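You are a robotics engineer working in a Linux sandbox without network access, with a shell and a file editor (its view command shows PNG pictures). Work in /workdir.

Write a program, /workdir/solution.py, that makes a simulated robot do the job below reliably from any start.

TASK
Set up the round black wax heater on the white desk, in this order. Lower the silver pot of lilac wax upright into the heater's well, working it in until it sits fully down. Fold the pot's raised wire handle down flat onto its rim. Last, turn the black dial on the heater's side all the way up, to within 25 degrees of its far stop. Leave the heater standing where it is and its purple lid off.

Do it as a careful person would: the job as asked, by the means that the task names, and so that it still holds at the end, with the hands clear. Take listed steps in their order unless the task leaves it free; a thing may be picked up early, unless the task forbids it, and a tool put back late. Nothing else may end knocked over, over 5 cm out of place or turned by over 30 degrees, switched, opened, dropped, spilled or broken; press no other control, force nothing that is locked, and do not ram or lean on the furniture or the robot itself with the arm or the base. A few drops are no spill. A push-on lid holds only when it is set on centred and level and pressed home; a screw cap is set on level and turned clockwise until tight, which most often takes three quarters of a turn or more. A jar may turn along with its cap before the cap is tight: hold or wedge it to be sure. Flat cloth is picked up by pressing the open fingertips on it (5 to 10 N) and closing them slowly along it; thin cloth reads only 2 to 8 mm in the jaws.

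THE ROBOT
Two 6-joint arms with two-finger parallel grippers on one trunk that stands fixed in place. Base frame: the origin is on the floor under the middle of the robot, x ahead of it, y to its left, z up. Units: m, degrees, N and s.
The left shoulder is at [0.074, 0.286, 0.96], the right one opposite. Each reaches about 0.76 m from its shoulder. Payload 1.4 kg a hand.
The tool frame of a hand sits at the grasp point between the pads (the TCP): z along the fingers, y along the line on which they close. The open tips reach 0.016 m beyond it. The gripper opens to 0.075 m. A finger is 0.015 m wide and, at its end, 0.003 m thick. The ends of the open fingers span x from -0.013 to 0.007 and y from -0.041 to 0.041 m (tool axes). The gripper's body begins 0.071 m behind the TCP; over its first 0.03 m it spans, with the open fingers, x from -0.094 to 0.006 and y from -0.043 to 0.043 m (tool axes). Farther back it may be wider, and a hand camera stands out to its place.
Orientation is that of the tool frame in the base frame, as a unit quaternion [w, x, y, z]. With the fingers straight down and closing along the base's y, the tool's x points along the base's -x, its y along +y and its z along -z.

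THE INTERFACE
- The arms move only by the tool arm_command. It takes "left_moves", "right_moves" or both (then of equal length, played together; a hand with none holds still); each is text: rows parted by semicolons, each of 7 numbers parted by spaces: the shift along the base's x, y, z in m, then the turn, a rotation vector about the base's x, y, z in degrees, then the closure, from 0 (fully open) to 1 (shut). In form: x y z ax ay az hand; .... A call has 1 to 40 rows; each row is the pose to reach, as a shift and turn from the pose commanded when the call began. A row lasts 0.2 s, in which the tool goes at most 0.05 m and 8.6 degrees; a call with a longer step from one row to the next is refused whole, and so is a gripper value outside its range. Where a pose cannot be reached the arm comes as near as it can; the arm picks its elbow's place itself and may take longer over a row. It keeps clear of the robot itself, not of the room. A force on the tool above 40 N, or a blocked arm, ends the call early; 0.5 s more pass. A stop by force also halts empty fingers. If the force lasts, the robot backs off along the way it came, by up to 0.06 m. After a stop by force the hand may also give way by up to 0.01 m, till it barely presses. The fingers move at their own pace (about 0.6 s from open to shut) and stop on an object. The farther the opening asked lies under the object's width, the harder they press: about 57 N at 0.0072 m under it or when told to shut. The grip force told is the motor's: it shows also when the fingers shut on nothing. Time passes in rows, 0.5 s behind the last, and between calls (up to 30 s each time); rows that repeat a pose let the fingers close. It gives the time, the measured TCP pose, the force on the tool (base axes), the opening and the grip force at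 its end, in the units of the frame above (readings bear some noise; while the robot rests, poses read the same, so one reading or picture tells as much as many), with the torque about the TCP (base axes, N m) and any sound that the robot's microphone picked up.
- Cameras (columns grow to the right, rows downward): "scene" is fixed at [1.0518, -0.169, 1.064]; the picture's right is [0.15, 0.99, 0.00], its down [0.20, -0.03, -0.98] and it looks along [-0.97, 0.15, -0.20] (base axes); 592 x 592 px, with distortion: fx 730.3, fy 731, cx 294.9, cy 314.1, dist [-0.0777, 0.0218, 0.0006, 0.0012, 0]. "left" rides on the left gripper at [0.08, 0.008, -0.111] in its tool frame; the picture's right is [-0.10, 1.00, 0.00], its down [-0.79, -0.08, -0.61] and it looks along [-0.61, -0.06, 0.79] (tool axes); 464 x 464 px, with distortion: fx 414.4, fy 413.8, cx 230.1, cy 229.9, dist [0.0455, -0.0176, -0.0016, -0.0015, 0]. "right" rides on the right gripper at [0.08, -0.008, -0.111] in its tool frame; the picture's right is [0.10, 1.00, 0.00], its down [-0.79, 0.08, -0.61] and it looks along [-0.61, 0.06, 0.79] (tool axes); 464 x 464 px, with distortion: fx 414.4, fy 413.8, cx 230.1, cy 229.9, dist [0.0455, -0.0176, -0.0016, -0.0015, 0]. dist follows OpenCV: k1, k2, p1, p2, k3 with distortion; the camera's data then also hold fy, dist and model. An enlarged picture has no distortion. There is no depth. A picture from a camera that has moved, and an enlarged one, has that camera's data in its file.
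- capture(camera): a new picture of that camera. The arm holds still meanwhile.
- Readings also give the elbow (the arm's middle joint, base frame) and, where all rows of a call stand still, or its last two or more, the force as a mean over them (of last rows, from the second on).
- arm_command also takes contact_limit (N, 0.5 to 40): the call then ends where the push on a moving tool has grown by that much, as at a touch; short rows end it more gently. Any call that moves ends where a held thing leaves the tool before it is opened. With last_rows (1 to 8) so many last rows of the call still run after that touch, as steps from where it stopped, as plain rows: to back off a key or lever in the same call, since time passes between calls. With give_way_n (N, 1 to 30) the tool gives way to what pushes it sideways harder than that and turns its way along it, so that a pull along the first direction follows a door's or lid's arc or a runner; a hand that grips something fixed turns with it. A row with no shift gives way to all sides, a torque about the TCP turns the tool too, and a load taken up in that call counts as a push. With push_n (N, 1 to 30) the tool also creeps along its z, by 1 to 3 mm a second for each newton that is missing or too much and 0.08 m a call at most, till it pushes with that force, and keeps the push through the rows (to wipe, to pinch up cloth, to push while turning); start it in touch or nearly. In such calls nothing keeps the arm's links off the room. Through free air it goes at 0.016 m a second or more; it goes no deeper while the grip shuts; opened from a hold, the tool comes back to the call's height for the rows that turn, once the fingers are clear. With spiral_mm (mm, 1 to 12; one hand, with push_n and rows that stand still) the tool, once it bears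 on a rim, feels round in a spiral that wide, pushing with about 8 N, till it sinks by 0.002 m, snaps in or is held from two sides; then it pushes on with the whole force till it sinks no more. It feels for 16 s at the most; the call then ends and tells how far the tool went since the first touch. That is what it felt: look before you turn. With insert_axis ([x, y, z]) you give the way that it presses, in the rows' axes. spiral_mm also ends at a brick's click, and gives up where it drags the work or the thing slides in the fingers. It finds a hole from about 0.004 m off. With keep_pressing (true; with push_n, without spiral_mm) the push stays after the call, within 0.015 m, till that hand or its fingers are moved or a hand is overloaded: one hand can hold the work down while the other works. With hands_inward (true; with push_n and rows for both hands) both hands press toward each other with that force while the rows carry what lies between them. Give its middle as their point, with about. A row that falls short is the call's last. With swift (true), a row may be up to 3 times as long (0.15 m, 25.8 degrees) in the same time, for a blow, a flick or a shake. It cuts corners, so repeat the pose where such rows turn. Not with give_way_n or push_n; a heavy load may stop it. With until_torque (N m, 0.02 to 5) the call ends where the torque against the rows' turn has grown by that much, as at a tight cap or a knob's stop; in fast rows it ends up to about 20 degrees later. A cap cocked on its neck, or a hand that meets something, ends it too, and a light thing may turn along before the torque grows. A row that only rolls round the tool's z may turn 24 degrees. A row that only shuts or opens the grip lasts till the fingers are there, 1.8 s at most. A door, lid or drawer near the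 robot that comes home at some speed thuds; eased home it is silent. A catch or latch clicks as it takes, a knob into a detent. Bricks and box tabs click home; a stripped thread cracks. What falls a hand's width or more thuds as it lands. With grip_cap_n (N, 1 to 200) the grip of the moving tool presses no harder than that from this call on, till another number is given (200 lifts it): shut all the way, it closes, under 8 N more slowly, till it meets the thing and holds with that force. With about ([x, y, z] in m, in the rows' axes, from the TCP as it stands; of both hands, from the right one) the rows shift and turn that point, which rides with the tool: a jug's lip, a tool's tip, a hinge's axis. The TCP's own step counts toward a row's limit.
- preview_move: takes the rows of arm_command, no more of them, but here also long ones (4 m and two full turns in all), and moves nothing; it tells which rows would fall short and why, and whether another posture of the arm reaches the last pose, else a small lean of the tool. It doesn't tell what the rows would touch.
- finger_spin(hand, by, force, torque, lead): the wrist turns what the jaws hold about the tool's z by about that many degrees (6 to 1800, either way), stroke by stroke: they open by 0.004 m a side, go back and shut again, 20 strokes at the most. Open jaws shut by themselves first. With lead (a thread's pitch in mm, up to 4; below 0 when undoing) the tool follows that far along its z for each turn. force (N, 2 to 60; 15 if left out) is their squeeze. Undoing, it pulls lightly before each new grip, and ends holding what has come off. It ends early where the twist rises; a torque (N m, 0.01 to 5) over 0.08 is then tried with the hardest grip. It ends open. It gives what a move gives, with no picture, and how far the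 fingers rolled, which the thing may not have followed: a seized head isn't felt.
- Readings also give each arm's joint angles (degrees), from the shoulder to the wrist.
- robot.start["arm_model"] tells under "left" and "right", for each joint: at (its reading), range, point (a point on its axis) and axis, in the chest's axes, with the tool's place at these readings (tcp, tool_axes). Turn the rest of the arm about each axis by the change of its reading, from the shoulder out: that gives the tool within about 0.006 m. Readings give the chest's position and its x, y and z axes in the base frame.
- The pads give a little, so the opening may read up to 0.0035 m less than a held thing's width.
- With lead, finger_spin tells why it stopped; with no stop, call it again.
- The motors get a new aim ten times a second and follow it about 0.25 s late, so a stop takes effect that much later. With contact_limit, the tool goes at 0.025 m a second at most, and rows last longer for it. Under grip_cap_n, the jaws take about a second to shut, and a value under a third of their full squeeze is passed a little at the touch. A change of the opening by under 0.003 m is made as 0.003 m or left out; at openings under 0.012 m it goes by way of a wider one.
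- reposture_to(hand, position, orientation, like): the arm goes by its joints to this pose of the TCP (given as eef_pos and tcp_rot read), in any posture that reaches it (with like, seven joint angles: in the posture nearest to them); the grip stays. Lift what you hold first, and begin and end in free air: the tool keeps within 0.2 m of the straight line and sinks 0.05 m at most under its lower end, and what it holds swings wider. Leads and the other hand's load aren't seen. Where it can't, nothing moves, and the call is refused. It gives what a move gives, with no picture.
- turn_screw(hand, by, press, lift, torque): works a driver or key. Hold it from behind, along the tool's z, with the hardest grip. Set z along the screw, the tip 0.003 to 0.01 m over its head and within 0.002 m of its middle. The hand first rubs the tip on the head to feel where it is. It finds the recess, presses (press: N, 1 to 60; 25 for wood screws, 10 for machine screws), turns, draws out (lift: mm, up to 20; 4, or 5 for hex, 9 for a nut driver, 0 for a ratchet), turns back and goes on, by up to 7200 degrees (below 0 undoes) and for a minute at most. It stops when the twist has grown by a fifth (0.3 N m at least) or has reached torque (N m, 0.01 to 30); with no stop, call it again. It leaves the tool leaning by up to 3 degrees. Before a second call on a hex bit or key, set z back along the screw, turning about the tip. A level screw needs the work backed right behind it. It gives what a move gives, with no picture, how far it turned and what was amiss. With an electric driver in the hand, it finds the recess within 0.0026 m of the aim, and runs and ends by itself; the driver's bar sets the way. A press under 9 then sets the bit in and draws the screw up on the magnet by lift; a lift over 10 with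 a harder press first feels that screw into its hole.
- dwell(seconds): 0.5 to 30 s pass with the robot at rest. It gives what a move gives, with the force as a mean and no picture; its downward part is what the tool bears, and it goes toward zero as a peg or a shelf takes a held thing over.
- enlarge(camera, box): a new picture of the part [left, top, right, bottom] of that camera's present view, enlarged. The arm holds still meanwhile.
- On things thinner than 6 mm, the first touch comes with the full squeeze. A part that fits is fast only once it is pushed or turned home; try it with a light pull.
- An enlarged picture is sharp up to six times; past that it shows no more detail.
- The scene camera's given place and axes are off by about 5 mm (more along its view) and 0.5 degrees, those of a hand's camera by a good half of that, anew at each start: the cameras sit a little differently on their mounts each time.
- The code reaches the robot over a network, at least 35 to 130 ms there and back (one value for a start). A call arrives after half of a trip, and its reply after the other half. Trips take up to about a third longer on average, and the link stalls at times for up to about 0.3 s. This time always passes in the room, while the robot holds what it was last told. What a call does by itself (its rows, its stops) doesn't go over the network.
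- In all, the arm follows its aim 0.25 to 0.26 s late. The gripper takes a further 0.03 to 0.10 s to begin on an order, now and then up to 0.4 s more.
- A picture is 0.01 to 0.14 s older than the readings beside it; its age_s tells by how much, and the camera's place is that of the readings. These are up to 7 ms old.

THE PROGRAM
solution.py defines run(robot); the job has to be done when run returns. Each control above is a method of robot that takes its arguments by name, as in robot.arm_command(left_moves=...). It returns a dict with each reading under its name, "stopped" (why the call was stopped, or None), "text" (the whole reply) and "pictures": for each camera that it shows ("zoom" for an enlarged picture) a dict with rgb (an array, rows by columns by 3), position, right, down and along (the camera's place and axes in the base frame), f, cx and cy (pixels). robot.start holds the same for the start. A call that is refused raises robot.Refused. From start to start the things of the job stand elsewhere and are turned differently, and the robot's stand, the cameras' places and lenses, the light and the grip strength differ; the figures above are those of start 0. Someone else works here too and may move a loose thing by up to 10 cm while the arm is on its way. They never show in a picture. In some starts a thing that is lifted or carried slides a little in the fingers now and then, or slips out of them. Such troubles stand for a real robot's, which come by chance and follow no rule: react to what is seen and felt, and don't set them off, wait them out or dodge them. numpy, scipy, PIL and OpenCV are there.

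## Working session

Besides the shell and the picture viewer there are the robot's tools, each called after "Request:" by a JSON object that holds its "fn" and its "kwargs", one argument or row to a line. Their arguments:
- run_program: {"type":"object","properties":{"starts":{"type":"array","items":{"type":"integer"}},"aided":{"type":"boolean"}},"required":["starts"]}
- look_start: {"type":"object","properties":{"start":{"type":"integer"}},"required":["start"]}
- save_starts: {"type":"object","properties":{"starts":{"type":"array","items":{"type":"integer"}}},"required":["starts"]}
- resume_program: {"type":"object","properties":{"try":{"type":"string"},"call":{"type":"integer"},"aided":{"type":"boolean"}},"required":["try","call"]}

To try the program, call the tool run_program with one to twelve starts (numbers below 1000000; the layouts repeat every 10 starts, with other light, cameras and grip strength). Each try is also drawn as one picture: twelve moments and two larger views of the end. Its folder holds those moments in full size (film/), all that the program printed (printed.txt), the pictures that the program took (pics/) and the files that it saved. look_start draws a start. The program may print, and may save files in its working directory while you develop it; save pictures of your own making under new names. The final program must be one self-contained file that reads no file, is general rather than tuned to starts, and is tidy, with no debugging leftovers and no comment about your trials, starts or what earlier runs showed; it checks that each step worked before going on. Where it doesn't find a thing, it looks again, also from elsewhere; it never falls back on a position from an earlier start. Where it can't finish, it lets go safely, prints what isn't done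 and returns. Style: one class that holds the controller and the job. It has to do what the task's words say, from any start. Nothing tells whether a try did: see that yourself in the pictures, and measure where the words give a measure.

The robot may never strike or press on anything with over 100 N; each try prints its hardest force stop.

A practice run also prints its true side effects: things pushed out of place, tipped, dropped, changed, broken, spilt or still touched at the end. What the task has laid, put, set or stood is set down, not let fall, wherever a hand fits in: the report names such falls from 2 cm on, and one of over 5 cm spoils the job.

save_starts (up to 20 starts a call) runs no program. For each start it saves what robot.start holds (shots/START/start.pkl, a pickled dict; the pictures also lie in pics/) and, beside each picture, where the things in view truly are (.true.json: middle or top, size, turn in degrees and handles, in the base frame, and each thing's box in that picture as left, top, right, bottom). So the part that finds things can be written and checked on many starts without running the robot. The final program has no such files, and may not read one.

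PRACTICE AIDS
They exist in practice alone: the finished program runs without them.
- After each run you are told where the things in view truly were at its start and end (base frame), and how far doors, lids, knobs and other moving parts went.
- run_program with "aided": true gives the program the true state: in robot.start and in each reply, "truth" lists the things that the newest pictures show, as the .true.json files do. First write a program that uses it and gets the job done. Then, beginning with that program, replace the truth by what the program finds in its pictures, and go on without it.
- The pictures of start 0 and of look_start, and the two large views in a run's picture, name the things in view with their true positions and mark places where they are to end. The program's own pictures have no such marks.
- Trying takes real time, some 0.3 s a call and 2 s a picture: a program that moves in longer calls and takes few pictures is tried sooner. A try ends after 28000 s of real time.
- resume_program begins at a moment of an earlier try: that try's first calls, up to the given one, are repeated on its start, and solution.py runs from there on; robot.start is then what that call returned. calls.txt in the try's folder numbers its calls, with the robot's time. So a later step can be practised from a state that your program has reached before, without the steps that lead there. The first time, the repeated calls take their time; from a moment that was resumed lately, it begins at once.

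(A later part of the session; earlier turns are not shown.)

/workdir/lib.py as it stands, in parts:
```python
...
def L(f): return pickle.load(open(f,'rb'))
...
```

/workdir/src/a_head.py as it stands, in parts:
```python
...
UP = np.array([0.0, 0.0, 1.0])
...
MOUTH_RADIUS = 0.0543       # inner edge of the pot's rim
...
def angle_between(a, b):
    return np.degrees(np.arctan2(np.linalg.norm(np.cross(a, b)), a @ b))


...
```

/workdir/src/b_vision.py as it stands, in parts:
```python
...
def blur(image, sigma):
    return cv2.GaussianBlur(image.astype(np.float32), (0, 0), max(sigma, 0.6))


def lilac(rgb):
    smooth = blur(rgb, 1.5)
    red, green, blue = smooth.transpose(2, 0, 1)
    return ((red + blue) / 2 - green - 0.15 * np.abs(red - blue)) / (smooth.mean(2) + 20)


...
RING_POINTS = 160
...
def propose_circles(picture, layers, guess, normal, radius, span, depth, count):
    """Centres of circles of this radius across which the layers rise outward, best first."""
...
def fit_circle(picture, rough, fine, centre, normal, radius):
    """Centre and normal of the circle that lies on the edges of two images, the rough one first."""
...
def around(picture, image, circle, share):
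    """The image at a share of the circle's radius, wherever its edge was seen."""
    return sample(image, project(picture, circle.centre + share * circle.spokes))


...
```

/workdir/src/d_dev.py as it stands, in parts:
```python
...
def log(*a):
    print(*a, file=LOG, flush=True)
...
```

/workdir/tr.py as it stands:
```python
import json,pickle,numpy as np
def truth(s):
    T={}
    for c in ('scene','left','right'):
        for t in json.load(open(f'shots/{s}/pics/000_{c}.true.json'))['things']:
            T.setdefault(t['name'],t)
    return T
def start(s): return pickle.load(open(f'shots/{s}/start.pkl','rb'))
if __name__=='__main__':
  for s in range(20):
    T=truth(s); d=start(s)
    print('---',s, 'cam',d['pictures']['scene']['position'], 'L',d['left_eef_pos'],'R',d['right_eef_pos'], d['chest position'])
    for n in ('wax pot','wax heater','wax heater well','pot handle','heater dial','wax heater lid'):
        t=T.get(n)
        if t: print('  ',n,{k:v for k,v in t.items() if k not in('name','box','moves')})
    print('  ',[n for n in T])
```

```bash
cd /workdir && cat src/d_dev.py mk.sh lib.py mont.py
```

```text
import pickle, time, warnings
warnings.simplefilter('ignore')
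np.set_printoptions(precision=3, suppress=True, linewidth=220)
LOG = open('log.txt', 'w')
def log(*a):
    print(*a, file=LOG, flush=True)
def mm(v): return '[' + ' '.join('%.1f' % x for x in np.asarray(v) * 1e3) + ']'
def dg(n): return '(%.1f %.1f)' % tuple(np.degrees(n[:2]))
class Dev(WaxHeaterJob):
    def __init__(s, robot):
        s.truth = {}; s.n = 0; s.calls = 0
        if 'arm_model' not in robot.start or len(robot.start.get('pictures') or {}) < 3:
            robot.start['arm_model'] = ARM_MODEL
            pics = {}
            for c in ('scene', 'left', 'right'):
                r = robot.capture(camera=c); pics[c] = r['pictures'][c]; robot.start.update({k: v for k, v in r.items() if k != 'pictures'})
            robot.start['pictures'] = pics
        super().__init__(robot); s.note(robot.start)
    def note(s, r):
        for t in r.get('truth') or []:
            if isinstance(t, dict): s.truth[t['name']] = t
    def tr(s):
        T = s.truth
        try:
            w = np.array(T['wax heater']['centre']); p = np.array(T['wax pot']['centre'])
            return f"T pot-well {mm(p - w - [0, 0, 0.014])} tilt {T['wax pot']['tilt']} yaw {T['wax pot']['yaw']} h {T['pot handle']['now']} heater {w[:2]} dial {T.get('heater dial', {}).get('now')}"
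        except KeyError: return ''
    def call(s, control, **a):
        r = super().call(control, **a); s.note(r); s.calls += 1
        extra = [f'{k}: {str(v)[:110]}' for k, v in r.items() if not k.startswith(('left_', 'right_', 'chest')) and k not in ('text', 'clock', 'truth', 'pictures') and v is not None and 'joints allow' not in k and k != 'taken' and 'of its own' not in k]
        if extra: log(f'   !! #{s.calls}', *extra)
        if control in ('capture', 'enlarge'):
            s.n += 1; pic = list(r['pictures'].values())[0]
            import inspect
            names = [f.function for f in inspect.stack()[1:7]]
            s.last = f"{s.n:03d}_{a['camera'][0]}_" + next((n for n in names if n.startswith(('see_', 'search'))), 'pic') + '_' + next((n for n in names if n in ('sight_pot', 'see_handle', 'take_pot', 'search_dial', 'turn_dial', 'examine')), '')
            pickle.dump({'pic': pic, 'st': {k: v for k, v in s.readings.items() if k not in ('pictures', 'text', 'truth', 'arm_model')}, 'truth': dict(s.truth), 'box': a.get('box')}, open(s.last + '.pkl', 'wb'))
        return r
    def move(s, hand, *poses, **k):
        import inspect
        who = [f.function for f in inspect.stack()[1:3]]
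        ok = super().move(hand, *poses, **k); p, R = s.pose(hand)
        log(f"#{s.calls} t{s.readings['clock']:.0f} {hand[0]} {who[0]}<{who[1]}", p, 'err', mm(p - poses[-1][0]), np.round(turn_vector(R @ poses[-1][1].T), 0), 'F', s.readings[hand + '_force'], 'w', s.opening(hand))
        return ok
    def grip(s, hand, c, **k):
        p = s.pose(hand)[0]; super().grip(hand, c, **k)
        log(f"#{s.calls} t{s.readings['clock']:.0f} {hand[0]} GRIP {c} w", s.opening(hand), s.readings[hand + '_grip_force'], 'moved', mm(s.pose(hand)[0] - p))
    def see_well(s, name, guess, *a):
        w = super().see_well(name, guess, *a); T = s.truth.get('wax heater')
        log('  WELL', s.last, w and (f'{w.cover:.2f}', mm(w.centre - (np.array(T['centre']) + [0, 0, 0.044] if T else 0)), dg(w.normal)))
        return w
    def see_pot(s, name, guess, *a):
        w = super().see_pot(name, guess, *a); T = s.truth.get('wax pot')
        log('  POT ', s.last, w and (f'{w.cover:.2f}', mm(w.centre - (np.array(T['centre']) + [0, 0, 0.033] if T else 0)), dg(w.normal)), 'guess off', w and mm(w.centre - guess))
        return w
    def sight_pot(s, *a):
        p = super().sight_pot(*a)
        log(' SIGHT', p and f'mid {mm((p.mouth + p.foot) / 2 + [0, 0, 0.030])} foot {mm(p.foot)} tilt {np.round(np.degrees(p.normal[:2]), 1)}', s.tr())
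        return p
    def plan_grasp(s, pot, rise):
        hand, g = super().plan_grasp(pot, rise); h = pot.handle
        log(' PLAN', hand, 'az %.0f tilt %.0f' % (bearing(g[1][:, 2]), angle_between(g[1][:, 2], -UP)), 'handle yaw %.0f lean %.0f score %.2f' % (h.yaw, h.lean, h.score), s.tr())
        return hand, g
    def see_handle(s, *a):
        p = super().see_handle(*a); h = p.handle
        log(' HANDLE yaw %.0f lean %.1f score %.2f' % (h.yaw, h.lean, h.score), s.tr())
        return p
    def search_dial(s):
        hand, d, inward = super().search_dial()
        log(' DIAL0', hand, d.centre, 'angle %.0f score %.2f az %.1f' % (d.angle, d.score, bearing(inward)), s.tr())
        return hand, d, inward
    def see_dial(s, hand, dial, inward):
        d = super().see_dial(hand, dial, inward)
        log('  DIAL', s.last, d and (mm(d.centre - dial.centre), 'angle %.0f score %.2f' % (d.angle + 120, d.score)), s.tr())
        return d
def run(robot):
    Dev(robot).run()
# mk.sh [final | extra.py]
cd /workdir
if [ "$1" = final ]; then cat src/a_head.py src/b_vision.py src/c_job.py > solution.py
else cat src/a_head.py src/b_vision.py src/c_job.py armmodel.py src/d_dev.py $1 > solution.py; fi
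python3 -m py_compile solution.py
import pickle,time,sys,glob,warnings
for f in ('a_head','b_vision'): exec(open(f'/workdir/src/{f}.py').read())
np.set_printoptions(precision=4,suppress=True,linewidth=200)
from tr import *
from mont import mont
def L(f): return pickle.load(open(f,'rb'))
def draw(pic,curves,gamma=0.7,scale=2):
    im=cv2.resize((255*(pic['rgb']/255.)**gamma).astype(np.uint8),None,fx=scale,fy=scale,interpolation=cv2.INTER_CUBIC)
    for C in curves:
        for u,v in (project(pic,C)+0.5)*scale-0.5:
            if abs(u)<5000 and abs(v)<5000: cv2.circle(im,(int(round(u)),int(round(v))),2,(255,0,0),-1)
    return im
import sys,pickle,numpy as np,cv2
from PIL import Image
def load(f):
    if f.endswith('.pkl'): return pickle.load(open(f,'rb'))['pic']['rgb']
    return np.array(Image.open(f).convert('RGB'))
def mont(ims,out,cols=3,size=500,gamma=1.0,names=None):
    t=[]
    for i,im in enumerate(ims):
        im=cv2.resize(im,(size,int(size*im.shape[0]/im.shape[1])),interpolation=cv2.INTER_AREA if im.shape[1]>size else cv2.INTER_CUBIC)
        im=(255*(im/255.)**gamma).astype(np.uint8); c=np.zeros((size,size,3),np.uint8); c[:im.shape[0]]=im[:size]
        if names: cv2.putText(c,names[i][-28:],(4,14),0,0.45,(255,255,0),1)
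        t.append(c)
    while len(t)%cols: t.append(np.zeros_like(t[0]))
    Image.fromarray(np.vstack([np.hstack(t[i:i+cols]) for i in range(0,len(t),cols)])).save(out)
if __name__=='__main__':
    cols,size,gamma=int(sys.argv[1]),int(sys.argv[2]),float(sys.argv[3]); fs=sys.argv[4:]
    mont([load(f) for f in fs],'/workdir/view/m.png',cols,size,gamma,fs)
```

```bash
cd /workdir/runs && cut -c1-230 009_start26/log.txt; cat 009_start26/printed.txt | tail -20
```

```text
  WELL 002_s_see_well_examine ('1.00', '[-2.5 -4.4 -6.4]', '(0.1 0.5)')
  POT  004_s_see_pot_examine ('0.92', '[-3.6 -1.6 -7.3]', '(0.2 1.1)') guess off [-0.3 1.2 -1.1]
 PLAN left az -22 tilt 65 handle yaw 159 lean 1 score 0.65 T pot-well [265.0 -113.0 -24.0] tilt 0 yaw 158.0 h 90.0 heater [0.417 0.072] dial 0.0
#5 t6 r swing<look_at [ 0.365 -0.109  1.002] err [-2.5 -5.3 -0.5] [-0.  0. -0.] F [-3.9, -2.7, -2.3] w 0.075
  POT  005_l_see_pot_take_pot None guess off None
  POT  006_s_see_pot_sight_pot None guess off None
 SIGHT None T pot-well [265.0 -113.0 -24.0] tilt 0 yaw 158.0 h 90.0 heater [0.417 0.072] dial 0.0
  POT  008_s_see_pot_examine ('0.91', '[-3.6 -1.6 -7.2]', '(0.2 1.1)') guess off [-0.3 1.2 -1.1]
 PLAN left az -22 tilt 65 handle yaw 159 lean 1 score 0.65 T pot-well [265.0 -113.0 -24.0] tilt 0 yaw 158.0 h 90.0 heater [0.417 0.072] dial 0.0
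#10 t10 r swing<look_at [ 0.369 -0.102  1.002] err [0.8 1.7 0.5] [-0. -0.  0.] F [-2.3, -2.0, -0.7] w 0.075
  POT  009_l_see_pot_take_pot None guess off None
  POT  010_s_see_pot_sight_pot None guess off None
 SIGHT None T pot-well [265.0 -113.0 -24.0] tilt 0 yaw 158.0 h 90.0 heater [0.417 0.072] dial 0.0
  POT  012_s_see_pot_examine ('0.91', '[-3.6 -1.6 -7.2]', '(0.2 1.1)') guess off [-0.2 1.2 -1.1]
 PLAN left az -22 tilt 65 handle yaw 159 lean 1 score 0.65 T pot-well [265.0 -113.0 -24.0] tilt 0 yaw 158.0 h 90.0 heater [0.417 0.072] dial 0.0
#15 t14 r swing<look_at [ 0.369 -0.102  1.002] err [1.3 1.4 0.3] [ 0. -0.  0.] F [1.9, 0.9, 0.8] w 0.075
  POT  013_l_see_pot_take_pot None guess off None
  POT  014_s_see_pot_sight_pot None guess off None
 SIGHT None T pot-well [265.0 -113.0 -24.0] tilt 0 yaw 158.0 h 90.0 heater [0.417 0.072] dial 0.0
  POT  016_s_see_pot_examine ('0.91', '[-3.6 -1.6 -7.2]', '(0.2 1.1)') guess off [-0.2 1.2 -1.1]
 PLAN left az -22 tilt 65 handle yaw 159 lean 1 score 0.65 T pot-well [265.0 -113.0 -24.0] tilt 0 yaw 158.0 h 90.0 heater [0.417 0.072] dial 0.0
#20 t17 r swing<look_at [ 0.368 -0.103  1.002] err [0.3 0.6 -0.2] [0. 0. 0.] F [-3.4, -1.9, -2.0] w 0.075
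  POT  017_l_see_pot_take_pot None guess off None
  POT  018_s_see_pot_sight_pot None guess off None
 SIGHT None T pot-well [265.0 -113.0 -24.0] tilt 0 yaw 158.0 h 90.0 heater [0.417 0.072] dial 0.0
  POT  020_s_see_pot_examine ('0.91', '[-3.6 -1.6 -7.2]', '(0.2 1.1)') guess off [-0.2 1.2 -1.1]
 PLAN left az -22 tilt 65 handle yaw 159 lean 1 score 0.65 T pot-well [265.0 -113.0 -24.0] tilt 0 yaw 158.0 h 90.0 heater [0.417 0.072] dial 0.0
#25 t21 r swing<look_at [ 0.368 -0.103  1.002] err [0.2 0.1 -0.0] [-0.  0.  0.] F [-1.6, -0.8, -1.8] w 0.075
  POT  021_l_see_pot_take_pot None guess off None
  POT  022_s_see_pot_sight_pot None guess off None
 SIGHT None T pot-well [265.0 -113.0 -24.0] tilt 0 yaw 158.0 h 90.0 heater [0.417 0.072] dial 0.0
#28 t23 l GRIP 0.0 w 0.075 0.1 moved [0.0 0.0 0.0]
#29 t27 l swing<park [0.298 0.386 0.999] err [2.7 1.0 -1.0] [-0.  1.  0.] F [3.4, 0.1, 0.5] w 0.075
#30 t28 r GRIP 0.0 w 0.075 0.1 moved [0.0 0.0 0.0]
#31 t32 r swing<park [ 0.298 -0.384  0.999] err [2.8 1.6 -0.9] [ 0. -0.  1.] F [2.9, 0.0, 0.6] w 0.075
Not done: lowering the pot into the well, folding the handle, turning the dial up (the pot didn't get into the well).
```

```bash
cd /workdir/runs && cut -c1-230 009_start27/log.txt; cat 009_start27/printed.txt | tail -20
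```

```text
  WELL 002_s_see_well_examine ('1.00', '[-3.2 0.1 -0.0]', '(0.1 0.5)')
  POT  004_s_see_pot_examine ('0.86', '[-11.4 3.4 -5.3]', '(-0.0 0.7)') guess off [-4.7 3.4 -4.2]
 PLAN right az 26 tilt 40 handle yaw 27 lean 0 score 0.71 T pot-well [199.0 -88.0 -24.0] tilt 0 yaw 25.0 h 90.0 heater [0.382 0.037] dial 0.0
#5 t6 l swing<look_at [0.313 0.201 1.008] err [0.7 -0.4 -0.6] [0. 0. 0.] F [0.4, -0.6, 0.7] w 0.075
#6 t8 r swing<look_at [ 0.479 -0.095  0.912] err [-2.7 -0.2 2.0] [-0.  0. -0.] F [-4.0, -1.3, -1.3] w 0.075
  POT  005_r_see_pot_take_pot ('0.82', '[7.0 8.3 22.7]', '(-4.1 -2.8)') guess off [18.3 4.9 28.0]
 PLAN right az 23 tilt 45 handle yaw 22 lean -1 score 0.75 T pot-well [199.0 -88.0 -24.0] tilt 0 yaw 25.0 h 90.0 heater [0.382 0.037] dial 0.0
#8 t12 r take_pot<seat_pot [ 0.585 -0.047  0.887] err [1.0 -1.3 1.3] [ 0. -0.  1.] F [-9.8, -4.9, -0.6] w 0.075
#9 t13 r settle<take_pot [ 0.584 -0.046  0.885] err [0.9 -0.4 -0.9] [-0. -0. -0.] F [-5.1, -3.0, 0.3] w 0.075
#10 t14 r GRIP 1.0 w 0.0022 60.0 moved [-0.1 0.9 0.2]
  WELL 006_s_see_well_take_pot None
  WELL 007_l_see_well_take_pot ('0.96', '[-0.8 10.3 -2.5]', '(3.4 0.9)')
#13 t16 r take_pot<seat_pot [ 0.576 -0.05   0.897] err [-8.2 -4.5 -23.2] [-1.  3. -0.] F [-1.8, -2.2, -3.9] w 0.0022
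#14 t17 r settle<take_pot [ 0.583 -0.047  0.909] err [-1.5 -1.7 -11.9] [-1.  1. -0.] F [-2.5, -1.7, -6.1] w 0.0022
#15 t18 r settle<take_pot [ 0.583 -0.045  0.916] err [-1.0 0.1 -4.2] [-0.  1.  0.] F [1.8, 1.0, -5.2] w 0.0022
#16 t21 r take_pot<seat_pot [ 0.581 -0.04   1.03 ] err [7.3 0.7 17.1] [ 1. -2. -1.] F [-4.8, -2.6, -4.1] w 0.0022
#17 t22 r settle<take_pot [ 0.574 -0.04   1.011] err [0.3 1.1 -1.6] [-0.  0.  0.] F [5.5, 3.0, -0.6] w 0.0022
#18 t26 r take_pot<seat_pot [0.38  0.037 1.013] err [1.3 0.1 0.4] [-0.  0.  0.] F [4.2, 4.6, -1.3] w 0.0022
  POT  008_s_see_pot_sight_pot ('0.79', '[-12.9 7.2 -4.7]', '(0.5 1.6)') guess off [-8.7 -6.9 3.3]
  POT  009_l_see_pot_sight_pot ('0.96', '[7.8 9.3 -4.2]', '(3.7 1.7)') guess off [4.0 -16.5 6.5]
 SIGHT mid [1.4 -13.7 101.2] foot [1.2 -14.2 38.2] tilt [0.4 0.9] T pot-well [1.0 -14.0 101.0] tilt 1 yaw 46.0 h 98.2 heater [0.382 0.037] dial 0.0
#21 t28 r nudge<centre_pot [0.377 0.049 1.008] err [-2.2 -2.1 10.6] [ 1. -1.  0.] F [1.2, -0.2, -0.9] w 0.0022
  POT  010_s_see_pot_sight_pot ('0.81', '[-11.9 6.1 -4.5]', '(-0.8 0.8)') guess off [-9.2 3.9 6.5]
  POT  011_l_see_pot_sight_pot ('0.91', '[6.2 8.9 -4.5]', '(2.5 0.8)') guess off [1.4 -4.8 9.2]
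 SIGHT mid [0.0 -0.5 95.8] foot [0.5 -0.5 32.8] tilt [-0.9  0.1] T pot-well [0.0 -1.0 96.0] tilt 1 yaw 47.0 h 98.2 heater [0.382 0.037] dial 0.0
#24 t30 r nudge<centre_pot [0.376 0.049 0.986] err [-0.1 -0.4 0.5] [0. 0. 0.] F [1.0, -0.1, 0.4] w 0.0022
  POT  012_s_see_pot_sight_pot ('0.82', '[-12.7 6.6 -5.2]', '(-0.9 0.9)') guess off [-8.5 4.4 -4.2]
  POT  013_l_see_pot_sight_pot ('0.91', '[4.6 8.6 -5.2]', '(2.4 1.0)') guess off [1.9 -4.9 -1.6]
 SIGHT mid [-0.4 -1.3 74.3] foot [0.2 -1.4 11.3] tilt [-1.   0.2] T pot-well [0.0 -2.0 75.0] tilt 1 yaw 47.0 h 98.1 heater [0.382 0.037] dial 0.0
#27 t32 r nudge<lower_pot [0.375 0.05  0.971] err [-0.8 -0.5 -1.2] [-0.  0.  0.] F [-0.6, 0.0, -1.4] w 0.0022
  POT  014_s_see_pot_sight_pot ('0.88', '[-10.2 4.2 -3.9]', '(-0.7 1.0)') guess off [-6.8 2.9 -4.2]
  POT  015_l_see_pot_sight_pot ('0.89', '[3.5 7.9 -5.5]', '(2.7 1.0)') guess off [0.8 -4.6 -3.2]
 SIGHT mid [-1.7 -0.9 59.2] foot [-1.3 -1.1 -3.8] tilt [-0.7  0.3] T pot-well [-1.0 -1.0 60.0] tilt 1 yaw 47.0 h 97.8 heater [0.382 0.037] dial 0.0
#30 t33 r nudge<lower_pot [0.376 0.051 0.957] err [0.0 -0.1 0.2] [ 0. -0. -0.] F [0.4, 0.1, 0.2] w 0.0022
  POT  016_s_see_pot_sight_pot ('0.89', '[-13.0 6.0 -5.6]', '(-0.8 0.8)') guess off [-9.1 5.5 -4.8]
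  POT  017_l_see_pot_sight_pot ('0.91', '[2.6 7.7 -5.6]', '(2.5 1.0)') guess off [1.5 -3.7 -2.2]
 SIGHT mid [-0.9 0.3 45.2] foot [-0.4 0.2 -17.8] tilt [-0.9  0.2] T pot-well [0.0 0.0 46.0] tilt 1 yaw 47.0 h 97.8 heater [0.382 0.037] dial 0.0
#33 t37 r lower_pot<insert_pot [0.379 0.054 0.911] err [1.6 3.7 13.6] [ 1. -1. -0.] F [-0.3, 0.1, 4.2] w 0.0022
  POT  018_s_see_pot_sight_pot ('0.79', '[-12.0 5.2 -5.2]', '(0.0 0.6)') guess off [-5.8 7.0 -5.2]
  POT  019_l_see_pot_sight_pot ('0.92', '[0.4 7.2 -6.1]', '(3.4 1.0)') guess off [4.0 -1.1 -3.6]
 SIGHT mid [2.4 1.8 -0.8] foot [2.4 1.8 -63.8] tilt [-0.   0.1] T pot-well [3.0 2.0 0.0] tilt 0 yaw 47.0 h 96.0 heater [0.382 0.037] dial 0.0
#36 t39 r GRIP 0.0 w 0.075 0.1 moved [4.6 5.3 1.8]
#37 t40 r release<insert_pot [0.36  0.034 0.967] err [1.3 2.0 -8.1] [-0.  0.  0.] F [2.1, 2.6, 0.2] w 0.075
  POT  020_s_see_pot_sight_pot ('0.83', '[-13.9 6.3 -6.4]', '(0.2 0.5)') guess off [-10.2 6.3 -5.6]
  POT  021_l_see_pot_sight_pot ('0.93', '[0.4 7.2 -5.8]', '(2.9 1.1)') guess off [1.7 -3.0 -2.3]
 SIGHT mid [2.4 1.9 -0.6] foot [2.6 1.8 -63.6] tilt [-0.3  0.1] T pot-well [3.0 2.0 0.0] tilt 0 yaw 47.0 h 96.0 heater [0.382 0.037] dial 0.0
#40 t45 l swing<park [0.293 0.384 1.   ] err [-1.5 -1.3 0.4] [-0. -1. -1.] F [-2.1, -2.5, -1.1] w 0.075
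#41 t47 r swing<look_at [ 0.311 -0.04   0.901] err [0.0 0.6 4.1] [ 0.  0. -0.] F [2.1, 3.0, -0.8] w 0.075
  POT  022_r_see_pot_see_handle None guess off None
#43 t49 r swing<look_at [ 0.333 -0.079  0.906] err [-2.9 -2.6 -0.0] [-0. -1.  0.] F [-4.0, -1.2, -1.6] w 0.075
  POT  023_r_see_pot_see_handle None guess off None
#45 t51 r swing<look_at [ 0.275 -0.023  0.903] err [1.8 -1.4 -2.9] [-0.  1.  0.] F [1.7, 1.9, -0.2] w 0.075
  POT  024_r_see_pot_see_handle None guess off None
#47 t53 l GRIP 0.0 w 0.075 0.0 moved [0.0 0.0 0.0]
#48 t54 l swing<park [0.294 0.385 1.   ] err [-0.7 -0.3 -0.1] [0. 0. 0.] F [-3.9, -0.2, -1.6] w 0.075
#49 t55 r GRIP 0.0 w 0.075 0.1 moved [0.0 0.0 0.0]
#50 t56 r withdraw<run [ 0.234 -0.044  0.966] err [-1.6 -0.5 -3.4] [-0.  0. -0.] F [1.4, -0.5, -2.0] w 0.075
#51 t61 r swing<park [ 0.295 -0.384  1.005] err [0.2 1.8 5.3] [-0. -1. -0.] F [-2.8, 1.7, -2.9] w 0.075
Not done: folding the handle, turning the dial up (the handle of the seated pot wasn't seen).
```

```bash
cd /workdir && python3 mont.py 3 500 0.8 runs/009_start27/02[234]*.pkl runs/009_start27/005*.pkl runs/009_start27/006*.pkl runs/009_start27/021*.pkl
```

```text
(no output)
```

View /workdir/view/m.png

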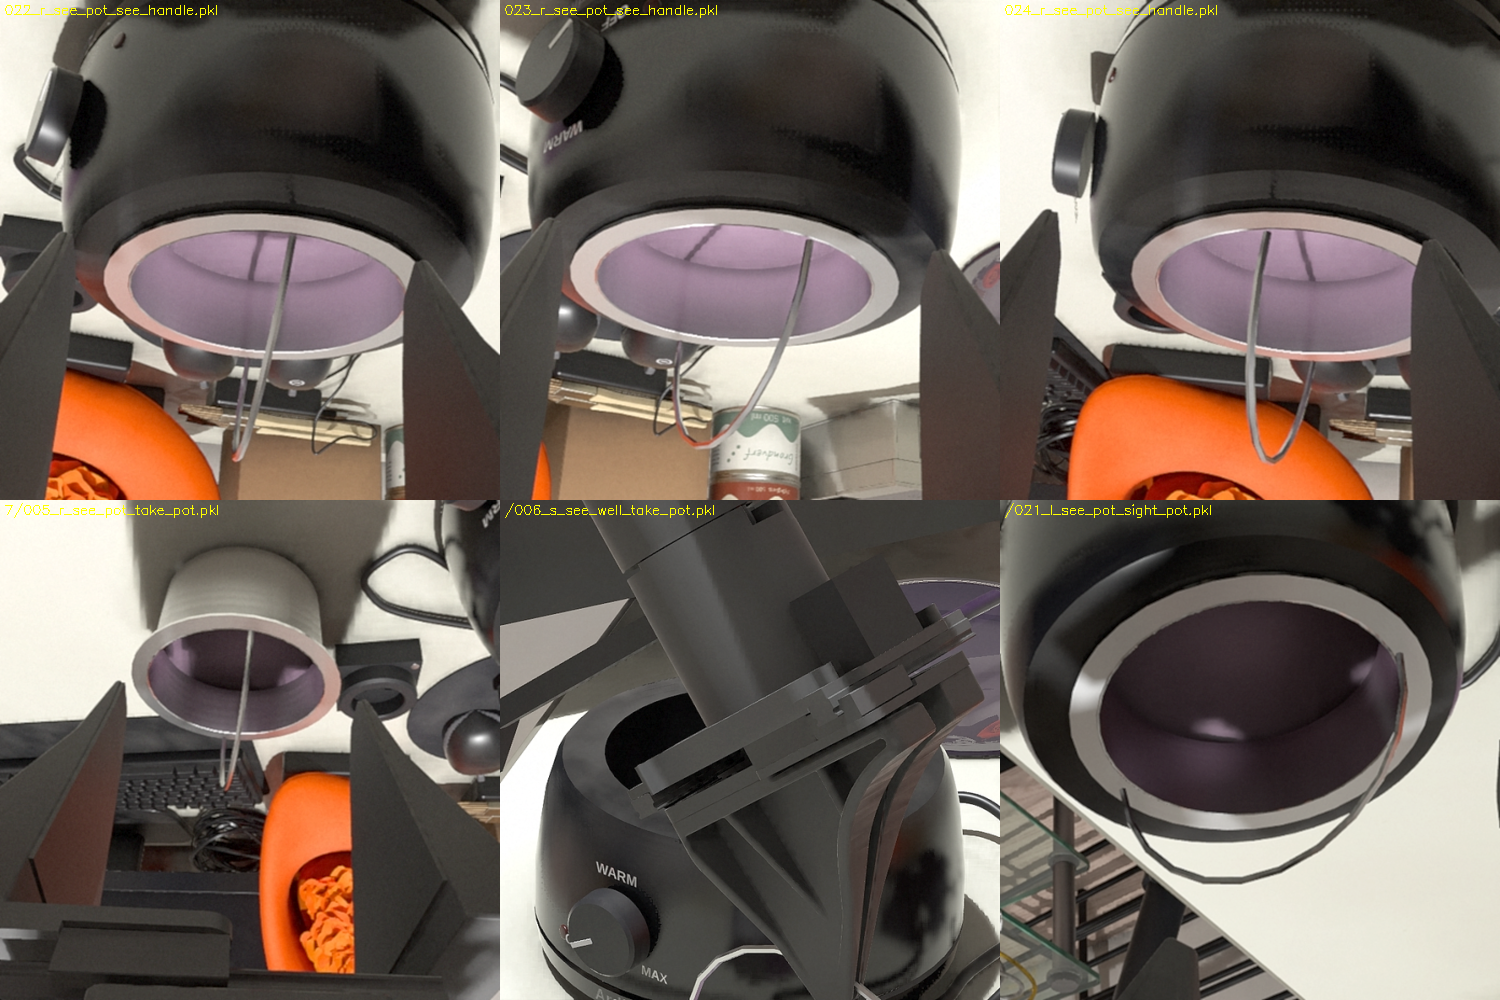

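```bash
cd /workdir && cat > t11.py <<'E'
from lib import *
warnings.simplefilter('ignore')
for f in sorted(glob.glob('runs/009_start27/02[234]*.pkl')):
    d=L(f); pic=d['pic']; T=np.array(d['truth']['wax pot']['centre'])+[0,0,.033]
    guess=np.array(d['truth']['wax heater']['centre'])+[0,0,.044]+[-.003,0,0]
    print(f, 'elev', 90-angle_between(pic['position']-T,UP))
    for span,depth in((.035,.025),(.035,.04),(.06,.04)):
        tint, green = lilac(pic["rgb"]), blur(pic["rgb"][..., 1], 0.8)
        shade=np.log(green+12)
        for c in propose_circles(pic, [(shade, 0.05), (-tint, 0.015)], guess, UP, MOUTH_RADIUS, span, depth, 7):
            circle = fit_circle(pic, 30 * (shade - 6 * tint), green, c, UP, MOUTH_RADIUS)
            if circle:
                inside, outside = around(pic, tint, circle, 0.88), around(pic, tint, circle, 1.1)
                cover = np.sum((inside > 0.035) & (inside - outside > 0.035)) / RING_POINTS
                if cover>0.3: print(span,depth,(c-T)*1e3,(circle.centre-T)*1e3,np.degrees(circle.normal[:2]),cover)
E
python3 t11.py; cd runs; cut -c1-200 009_start22/log.txt | tail -42
```

```text
runs/009_start27/022_r_see_pot_see_handle.pkl elev 25.92178905094599
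runs/009_start27/023_r_see_pot_see_handle.pkl elev 25.051025156911066
0.06 0.04 [ 6.1142 19.1078 17.    ] [ 4.6182 11.4725 23.7741] [-2.8925 -2.9894] 0.88125
0.06 0.04 [10.7821 38.2839  7.    ] [ 7.9404 28.6335 13.3278] [ 0.2398 -1.4487] 0.34375
runs/009_start27/024_r_see_pot_see_handle.pkl elev 25.244620674587296
   !! #80 right hand out of reach, approached as far as the arm can: row 3 (row 3: the arm can't take that pose from this posture; short by 0.005 m and 1.0 degrees)
#80 t85 r push_handle<fold_handle [0.428 0.06  0.934] err [-1.4 2.1 -3.1] [ 1. -1.  0.] F [-1.8, -0.7, -0.1] w 0.0
#81 t87 r push_handle<fold_handle [0.37  0.002 0.925] err [-2.9 0.2 -9.2] [-1.  1. -0.] F [6.0, 4.6, 0.1] w 0.0
#82 t89 r swing<look_at [ 0.341 -0.012  0.895] err [1.7 -1.6 2.2] [ 0. -0.  1.] F [3.4, 2.6, -0.1] w 0.0745
  POT  038_r_see_pot_see_handle ('0.85', '[-1.5 6.2 2.3]', '(0.3 -1.4)') guess off [8.1 16.9 9.0]
 HANDLE yaw 44 lean -16.0 score 0.66 T pot-well [3.0 2.0 0.0] tilt 0 yaw -137.0 h 74.3 heater [0.417 0.072] dial 0.0
#84 t92 r push_handle<fold_handle [0.413 0.071 0.944] err [-0.2 0.4 6.6] [ 1. -1. -0.] F [-5.6, -4.1, -1.5] w 0.0
#85 t94 r push_handle<fold_handle [0.414 0.071 0.91 ] err [1.1 0.6 3.9] [-0. -0. -0.] F [0.0, -0.7, 2.1] w 0.0
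#86 t95 r settle<push_handle [0.413 0.071 0.904] err [-0.2 0.3 -2.5] [-0.  0. -0.] F [1.6, 0.0, 1.8] w 0.0
#87 t96 r settle<push_handle [0.413 0.07  0.903] err [-0.4 -0.1 -2.7] [-0.  0. -0.] F [-2.2, -2.1, -0.6] w 0.0
#88 t97 r settle<push_handle [0.412 0.069 0.904] err [-1.0 -1.0 -2.0] [-0.  1.  0.] F [-4.7, -2.5, -1.4] w 0.0
#89 t102 r push_handle<fold_handle [0.453 0.036 0.84 ] err [1.3 3.2 10.3] [ 0. -1.  0.] F [-1.1, -0.6, 3.2] w 0.0
#90 t104 r push_handle<fold_handle [0.45  0.034 0.922] err [-3.1 -2.3 -15.4] [-1.  1.  0.] F [-2.7, -2.1, -2.0] w 0.0
#91 t105 r settle<push_handle [0.456 0.037 0.945] err [2.8 0.8 7.2] [ 1. -1. -0.] F [-2.8, -0.7, -0.6] w 0.0
#92 t106 r push_handle<fold_handle [ 0.401 -0.021  0.938] err [-0.3 0.1 -7.0] [-1.  1. -0.] F [4.6, 2.5, 1.6] w 0.0
#93 t108 r swing<look_at [ 0.341 -0.014  0.895] err [0.7 -1.7 2.3] [-0. -0.  1.] F [3.0, 3.2, 0.6] w 0.075
  POT  039_r_see_pot_see_handle ('0.83', '[-1.7 6.3 2.4]', '(0.4 -1.5)') guess off [7.9 17.0 9.0]
 HANDLE yaw 44 lean -91.0 score 0.62 T pot-well [3.0 2.0 0.0] tilt 0 yaw -137.0 h 1.0 heater [0.417 0.072] dial 0.0
#95 t110 l swing<park [0.295 0.385 1.   ] err [-0.2 -0.2 -0.1] [ 0. -0.  0.] F [-2.5, -1.7, -2.0] w 0.075
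#96 t113 r swing<look_at [ 0.443 -0.128  0.911] err [-1.2 0.8 4.4] [ 0. -0. -0.] F [-4.1, -0.3, 0.4] w 0.075
  POT  040_r_see_pot_search_dial None guess off None
#98 t114 l swing<park [0.295 0.385 1.   ] err [0.3 -0.2 0.3] [-0.  0.  0.] F [-1.8, -1.8, -1.6] w 0.075
#99 t117 r swing<look_at [ 0.285 -0.087  0.904] err [0.6 -0.8 -2.8] [-0.  0.  0.] F [3.4, 2.0, 1.1] w 0.075
  POT  041_r_see_pot_search_dial ('0.45', '[-32.1 -41.9 24.5]', '(3.5 -0.1)') guess off [-22.5 -31.1 31.2]
#102 t121 r swing<park [ 0.293 -0.384  1.001] err [-1.4 1.7 0.6] [-0. -1.  0.] F [-3.0, 2.3, -1.5] w 0.075
#103 t126 l swing<look_at [0.403 0.262 0.91 ] err [0.0 4.1 2.7] [ 1. -0.  1.] F [-1.8, 0.0, -0.5] w 0.075
  POT  043_l_see_pot_search_dial ('0.92', '[4.4 -9.8 -0.2]', '(-3.8 -0.1)') guess off [14.0 0.9 6.5]
#106 t128 r swing<park [ 0.296 -0.385  1.   ] err [0.8 0.4 0.1] [-0.  0. -0.] F [-3.2, -0.2, -2.6] w 0.075
#107 t131 l swing<look_at [0.256 0.18  0.906] err [-1.3 -2.3 -0.7] [-0.  0. -1.] F [2.5, -0.6, 0.3] w 0.075
  POT  045_l_see_pot_search_dial None guess off None
#109 t134 l swing<park [0.295 0.384 0.998] err [0.2 -1.3 -2.3] [ 0. -1. -0.] F [-3.0, -1.7, -3.8] w 0.075
#110 t140 r swing<look_at [ 0.465 -0.129  0.909] err [0.2 -4.4 2.8] [-1. -0. -1.] F [-5.1, -0.9, -1.8] w 0.075
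  POT  046_r_see_pot_search_dial None guess off None
#112 t146 r swing<park [ 0.299 -0.382  0.996] err [4.0 3.4 -3.8] [ 0. -1.  1.] F [3.0, -0.5, 0.8] w 0.075
#113 t152 l swing<look_at [0.487 0.246 0.91 ] err [0.9 3.7 3.3] [ 1. -0.  0.] F [-5.4, -0.1, -1.7] w 0.075
  POT  047_l_see_pot_search_dial ('0.84', '[-0.1 -10.1 -6.0]', '(-3.6 0.3)') guess off [9.5 0.6 0.6]
#116 t153 l GRIP 0.0 w 0.075 0.0 moved [0.0 0.0 0.1]
   !! #117 left hand out of reach, approached as far as the arm can: row 2 (row 2: joint 4 at its end (1 is at the shoulder); short by 0.019 m and 0.0 degrees)
#117 t154 l withdraw<run [0.501 0.252 0.928] err [3.2 -29.4 -53.0] [-0. -4. -0.] F [-8.1, -0.9, -2.5] w 0.075
#118 t160 l swing<park [0.283 0.386 0.998] err [-12.1 0.3 -1.9] [-3. -2.  1.] F [2.2, 1.3, 1.0] w 0.075
#119 t161 r GRIP 0.0 w 0.075 0.1 moved [0.0 0.0 0.0]
#120 t162 r swing<park [ 0.291 -0.385  0.998] err [-3.4 0.7 -2.1] [ 0.  1. -0.] F [0.9, 0.5, -1.4] w 0.075
```

```bash
cd /workdir/runs; cut -c1-210 009_start25/log.txt | head -90
```

```text
  WELL 002_s_see_well_examine ('0.88', '[3.1 7.1 -6.3]', '(-0.1 0.0)')
  POT  004_s_see_pot_examine ('0.96', '[-0.3 7.7 -8.0]', '(-0.2 0.4)') guess off [-0.2 0.6 -0.4]
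 PLAN left az -68 tilt 50 handle yaw 112 lean 0 score 0.73 T pot-well [214.0 -147.0 -24.0] tilt 0 yaw -67.0 h 90.0 heater [0.382 0.107] dial 0.0
#5 t6 r swing<look_at [ 0.356 -0.063  0.999] err [0.2 -1.7 -2.2] [-1.  1. -1.] F [-1.1, -0.5, -1.1] w 0.075
#6 t10 l swing<look_at [0.562 0.061 0.912] err [0.9 -0.1 4.8] [ 0. -0.  0.] F [-7.3, 2.2, -0.9] w 0.075
  POT  005_l_see_pot_take_pot ('0.98', '[7.5 -4.1 0.9]', '(-2.3 -1.8)') guess off [7.8 -11.8 8.9]
 PLAN left az -67 tilt 54 handle yaw 110 lean 2 score 0.56 T pot-well [214.0 -147.0 -24.0] tilt 0 yaw -67.0 h 90.0 heater [0.382 0.107] dial 0.0
#8 t13 l take_pot<seat_pot [ 0.602 -0.045  0.87 ] err [0.7 1.4 5.0] [-1. -0. -1.] F [-8.1, 3.3, 0.0] w 0.075
#9 t14 l settle<take_pot [ 0.601 -0.047  0.863] err [0.0 -0.2 -2.1] [ 0.  0. -0.] F [-5.6, 3.1, 0.8] w 0.075
#10 t15 l settle<take_pot [ 0.602 -0.047  0.863] err [0.1 -0.1 -2.0] [ 0.  0. -0.] F [-5.6, 2.4, -0.1] w 0.075
#11 t16 l settle<take_pot [ 0.601 -0.047  0.863] err [0.0 0.0 -1.7] [-0.  0. -0.] F [-6.9, 3.9, -0.4] w 0.075
#12 t17 l GRIP 1.0 w 0.0017 56.0 moved [-1.2 0.0 -3.9]
  WELL 006_s_see_well_take_pot ('0.61', '[4.6 6.0 -5.7]', '(-0.1 0.0)')
  WELL 007_r_see_well_take_pot ('0.77', '[-8.2 -13.4 -13.9]', '(4.4 1.7)')
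#15 t19 l take_pot<seat_pot [ 0.589 -0.04   0.863] err [-11.3 6.9 -30.9] [2. 4. 0.] F [-3.5, 1.5, -6.1] w 0.0017
#16 t20 l settle<take_pot [ 0.602 -0.046  0.891] err [1.9 1.0 -2.7] [0. 0. 0.] F [-2.8, 2.9, -5.0] w 0.0017
#17 t23 l take_pot<seat_pot [ 0.558 -0.015  0.98 ] err [4.4 -3.4 -2.7] [ 3. -0. -1.] F [5.6, -3.0, -2.7] w 0.0015
#18 t27 l take_pot<seat_pot [0.384 0.112 1.002] err [-1.6 -2.0 18.9] [-0. -1.  0.] F [2.3, -2.0, -2.1] w 0.0015
#19 t28 l settle<take_pot [0.381 0.116 0.986] err [-4.6 2.0 2.9] [0. 0. 1.] F [-0.9, 1.2, -0.8] w 0.0015
  POT  008_s_see_pot_sight_pot ('0.53', '[-4.7 12.9 -8.2]', '(-1.8 1.5)') guess off [-6.8 13.8 6.1]
 SIGHT mid [-5.7 13.0 99.2] foot [-4.7 12.1 36.2] tilt [-1.8  1.4] T pot-well [1.0 8.0 101.0] tilt 2 yaw -31.0 h 89.8 heater [0.382 0.107] dial 0.0
#21 t29 l centre_pot<insert_pot [0.383 0.115 0.98 ] err [-1.3 1.3 -5.5] [-0.  0. -0.] F [-3.8, 0.5, -4.9] w 0.0015
#22 t31 l nudge<centre_pot [0.389 0.103 0.97 ] err [0.7 0.3 4.3] [ 0. -0. -0.] F [-1.6, 1.5, -1.3] w 0.0015
  POT  009_s_see_pot_sight_pot ('0.97', '[-4.1 12.4 -8.1]', '(0.1 0.3)') guess off [2.8 1.7 -1.8]
 SIGHT mid [0.7 3.1 83.2] foot [0.6 3.0 20.2] tilt [0.2 0.3] T pot-well [8.0 -2.0 85.0] tilt 0 yaw -31.0 h 89.8 heater [0.382 0.107] dial 0.0
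#24 t32 l nudge<centre_pot [0.391 0.099 0.963] err [2.6 -0.8 1.9] [-0. -0.  0.] F [0.7, 0.0, -2.0] w 0.0015
  POT  010_s_see_pot_sight_pot ('0.97', '[-3.4 12.5 -8.4]', '(-0.2 0.4)') guess off [3.3 -0.9 1.9]
 SIGHT mid [3.6 -0.8 75.9] foot [3.7 -1.0 12.9] tilt [-0.2  0.4] T pot-well [10.0 -6.0 78.0] tilt 0 yaw -31.0 h 89.8 heater [0.382 0.107] dial 0.0
#26 t33 l nudge<centre_pot [0.386 0.101 0.956] err [-0.7 0.7 -5.4] [ 1.  1. -0.] F [3.2, -0.5, -1.2] w 0.0015
  POT  011_s_see_pot_sight_pot None guess off None
 SIGHT None T pot-well [5.0 -3.0 70.0] tilt 1 yaw -31.0 h 89.8 heater [0.382 0.107] dial 0.0
#28 t39 l put_back<seat_pot [ 0.602 -0.049  0.893] err [2.2 -2.0 -0.7] [-2.  2.  1.] F [-14.1, 5.6, -3.9] w 0.0015
#29 t42 l put_back<seat_pot [ 0.608 -0.05   0.865] err [8.1 -3.7 26.1] [-2. -2. -1.] F [4.1, -1.2, 3.0] w 0.0017
#30 t44 l GRIP 0.0 w 0.075 0.3 moved [1.7 -0.8 1.4]
#31 t45 l release<put_back [ 0.595 -0.014  0.914] err [1.7 -1.7 -9.8] [ 0.  0. -0.] F [4.0, -2.2, -0.9] w 0.075
  POT  012_s_see_pot_sight_pot None guess off None
 SIGHT None T pot-well [228.0 -155.0 -24.0] tilt 0 yaw -69.0 h 89.9 heater [0.382 0.107] dial 0.0
  POT  014_s_see_pot_examine ('0.88', '[-0.9 7.4 -8.0]', '(-0.1 0.4)') guess off [-0.7 0.8 -0.7]
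 PLAN left az -70 tilt 55 handle yaw 110 lean 0 score 0.72 T pot-well [228.0 -155.0 -24.0] tilt 0 yaw -69.0 h 89.9 heater [0.382 0.107] dial 0.0
#35 t48 r swing<look_at [ 0.356 -0.061  1.   ] err [0.6 0.5 -1.6] [-0.  0. -0.] F [2.1, 1.2, -0.5] w 0.075
#36 t50 l swing<look_at [0.56  0.049 0.914] err [-2.7 1.8 6.5] [-1. -0. -0.] F [-6.7, 3.4, -2.1] w 0.075
  POT  015_l_see_pot_take_pot ('0.98', '[5.3 -6.5 2.3]', '(-2.3 -1.8)') guess off [6.2 -13.9 10.3]
 PLAN left az -69 tilt 59 handle yaw 109 lean 1 score 0.55 T pot-well [228.0 -155.0 -24.0] tilt 0 yaw -69.0 h 89.9 heater [0.382 0.107] dial 0.0
#38 t53 l take_pot<seat_pot [ 0.613 -0.057  0.869] err [-0.1 0.8 3.0] [ 0. -1. -0.] F [-8.0, 4.8, 0.0] w 0.075
#39 t54 l settle<take_pot [ 0.614 -0.057  0.868] err [0.3 0.2 1.5] [-0. -0.  0.] F [-0.3, 0.8, 1.2] w 0.075
#40 t56 l GRIP 1.0 w 0.002 56.1 moved [-1.1 0.5 -1.9]
  WELL 016_s_see_well_take_pot ('0.65', '[-9.5 16.0 -11.0]', '(0.2 -0.1)')
  WELL 017_r_see_well_take_pot ('0.77', '[-8.6 -13.2 -13.7]', '(4.4 1.7)')
#43 t58 l take_pot<seat_pot [ 0.605 -0.051  0.875] err [-7.3 5.2 -26.0] [2. 3. 0.] F [-8.6, 3.0, -2.6] w 0.002
#44 t59 l settle<take_pot [ 0.614 -0.057  0.896] err [1.4 -0.2 -4.4] [1. 1. 1.] F [-7.4, 3.7, -3.6] w 0.002
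#45 t62 l take_pot<seat_pot [ 0.554 -0.014  0.977] err [0.7 -2.2 -12.0] [ 3.  0. -1.] F [3.2, -1.6, -3.6] w 0.002
#46 t63 l settle<take_pot [ 0.552 -0.013  0.99 ] err [-1.2 -1.1 0.3] [ 0. -0.  0.] F [3.6, -2.2, -2.7] w 0.002
#47 t67 l take_pot<seat_pot [0.385 0.113 1.004] err [0.2 -0.7 15.0] [-1. -1.  0.] F [2.7, -2.9, -2.0] w 0.002
#48 t68 l settle<take_pot [0.382 0.115 0.992] err [-2.9 1.3 3.1] [-0. -0. -0.] F [-1.2, -0.3, -1.0] w 0.002
  POT  018_s_see_pot_sight_pot ('0.93', '[-1.4 10.7 -7.6]', '(0.9 -0.4)') guess off [-7.5 11.6 6.7]
 SIGHT mid [-8.0 11.8 99.7] foot [-8.6 12.1 36.7] tilt [ 0.9 -0.4] T pot-well [-3.0 8.0 101.0] tilt 1 yaw -31.0 h 87.6 heater [0.382 0.107] dial 0.0
#50 t70 l nudge<centre_pot [0.39  0.105 0.977] err [-0.5 1.6 -0.8] [ 0.  0. -1.] F [-0.4, 1.6, -0.5] w 0.002
  POT  019_s_see_pot_sight_pot ('0.99', '[-2.6 12.0 -7.9]', '(0.9 -0.7)') guess off [-0.7 4.3 -1.6]
 SIGHT mid [-0.2 4.3 83.4] foot [-0.7 4.7 20.4] tilt [ 0.9 -0.7] T pot-well [6.0 -1.0 85.0] tilt 1 yaw -31.0 h 87.6 heater [0.382 0.107] dial 0.0
#52 t71 l nudge<centre_pot [0.392 0.102 0.969] err [0.6 1.4 1.6] [ 0. -0.  0.] F [0.6, 1.0, -1.4] w 0.002
  POT  020_s_see_pot_sight_pot ('0.98', '[-2.3 10.8 -7.8]', '(0.8 -0.9)') guess off [1.5 1.5 1.5]
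 SIGHT mid [2.1 1.2 75.5] foot [1.5 1.8 12.5] tilt [ 0.9 -1. ] T pot-well [8.0 -3.0 77.0] tilt 1 yaw -32.0 h 87.6 heater [0.382 0.107] dial 0.0
#54 t72 l nudge<centre_pot [0.389 0.1   0.966] err [-1.3 -0.3 -1.7] [ 0.  0. -0.] F [0.6, 0.7, -0.8] w 0.002
  POT  021_s_see_pot_sight_pot ('0.99', '[-2.4 10.6 -8.0]', '(0.9 -1.0)') guess off [-1.5 -0.4 -1.7]
 SIGHT mid [-1.1 -1.0 72.3] foot [-1.6 -0.4 9.3] tilt [ 1. -1.] T pot-well [5.0 -5.0 74.0] tilt 1 yaw -32.0 h 87.6 heater [0.382 0.107] dial 0.0
#56 t73 l nudge<centre_pot [0.389 0.1   0.965] err [-1.3 0.1 -2.8] [0. 0. 0.] F [-2.5, 1.1, -2.2] w 0.002
  POT  022_s_see_pot_sight_pot ('0.98', '[-2.7 10.8 -8.2]', '(1.1 -1.3)') guess off [-1.9 -0.1 -2.9]
 SIGHT mid [-1.5 -0.5 71.1] foot [-2.1 0.2 8.2] tilt [ 1.2 -1.3] T pot-well [5.0 -5.0 73.0] tilt 2 yaw -32.0 h 87.6 heater [0.382 0.107] dial 0.0
#58 t74 l centre_pot<insert_pot [0.388 0.101 0.962] err [2.3 -0.8 -3.0] [ 0.  1. -0.] F [2.7, -2.7, -1.7] w 0.002
#59 t75 l nudge<centre_pot [0.389 0.103 0.962] err [-1.2 1.7 -2.7] [0. 0. 0.] F [-0.5, -1.3, -3.9] w 0.002
  POT  023_s_see_pot_sight_pot None guess off None
 SIGHT None T pot-well [5.0 -4.0 70.0] tilt 1 yaw -31.0 h 87.6 heater [0.382 0.107] dial 0.0
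#61 t81 l put_back<seat_pot [ 0.616 -0.06   0.907] err [3.0 -3.7 6.7] [-3.  1.  1.] F [-3.9, 1.2, -2.0] w 0.002
#62 t84 l put_back<seat_pot [ 0.615 -0.059  0.866] err [2.5 -2.1 20.1] [-2. -1. -1.] F [-6.4, 2.0, 0.4] w 0.002
#63 t86 l GRIP 0.0 w 0.0746 0.1 moved [3.9 -2.2 3.9]
#64 t87 l release<put_back [ 0.605 -0.021  0.915] err [1.0 -1.4 -8.6] [ 0. -0.  0.] F [7.1, -2.7, 0.1] w 0.0746
  POT  024_s_see_pot_sight_pot None guess off None
 SIGHT None T pot-well [229.0 -160.0 -24.0] tilt 0 yaw -71.0 h 85.4 heater [0.382 0.107] dial 0.0
  POT  026_s_see_pot_examine ('0.90', '[-1.0 8.2 -8.1]', '(-0.1 0.4)') guess off [-0.7 0.8 -0.7]
 PLAN left az -72 tilt 55 handle yaw 108 lean -5 score 0.71 T pot-well [229.0 -160.0 -24.0] tilt 0 yaw -71.0 h 85.4 heater [0.382 0.107] dial 0.0
#68 t90 r swing<look_at [ 0.356 -0.06   1.001] err [0.1 1.1 -0.5] [-0. -0.  0.] F [2.1, 0.6, 0.0] w 0.075
#69 t92 l swing<look_at [0.567 0.046 0.918] err [1.3 1.2 10.9] [-1. -1. -0.] F [-0.9, 0.0, 0.3] w 0.0746
  POT  027_l_see_pot_take_pot ('0.99', '[6.4 -6.6 2.2]', '(-2.4 -1.8)') guess off [7.4 -14.8 10.2]
 PLAN left az -71 tilt 59 handle yaw 108 lean -4 score 0.57 T pot-well [229.0 -160.0 -24.0] tilt 0 yaw -71.0 h 85.4 heater [0.382 0.107] dial 0.0
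#71 t96 l take_pot<seat_pot [ 0.614 -0.062  0.865] err [-1.0 0.0 -0.6] [ 0. -0. -0.] F [-8.4, 3.8, -0.5] w 0.0746
#72 t97 l GRIP 1.0 w 0.0024 55.9 moved [1.7 -0.8 1.1]
  WELL 028_s_see_well_take_pot ('0.64', '[-25.4 27.2 -16.8]', '(0.5 -0.4)')
  WELL 029_r_see_well_take_pot ('0.76', '[-8.4 -13.5 -14.0]', '(4.4 1.7)')
#75 t99 l take_pot<seat_pot [ 0.608 -0.057  0.878] err [-8.5 6.3 -23.8] [2. 4. 0.] F [-10.0, 4.4, -3.0] w 0.0022
#76 t100 l settle<take_pot [ 0.615 -0.061  0.888] err [-1.6 2.2 -13.2] [1. 1. 0.] F [-4.5, 1.9, -4.6] w 0.0022
```

```bash
cd /workdir && python3 mont.py 3 500 0.7 runs/009_start25/00[267]*.pkl runs/009_start25/01[01]*.pkl runs/009_start25/023*.pkl
```

```text
(no output)
```

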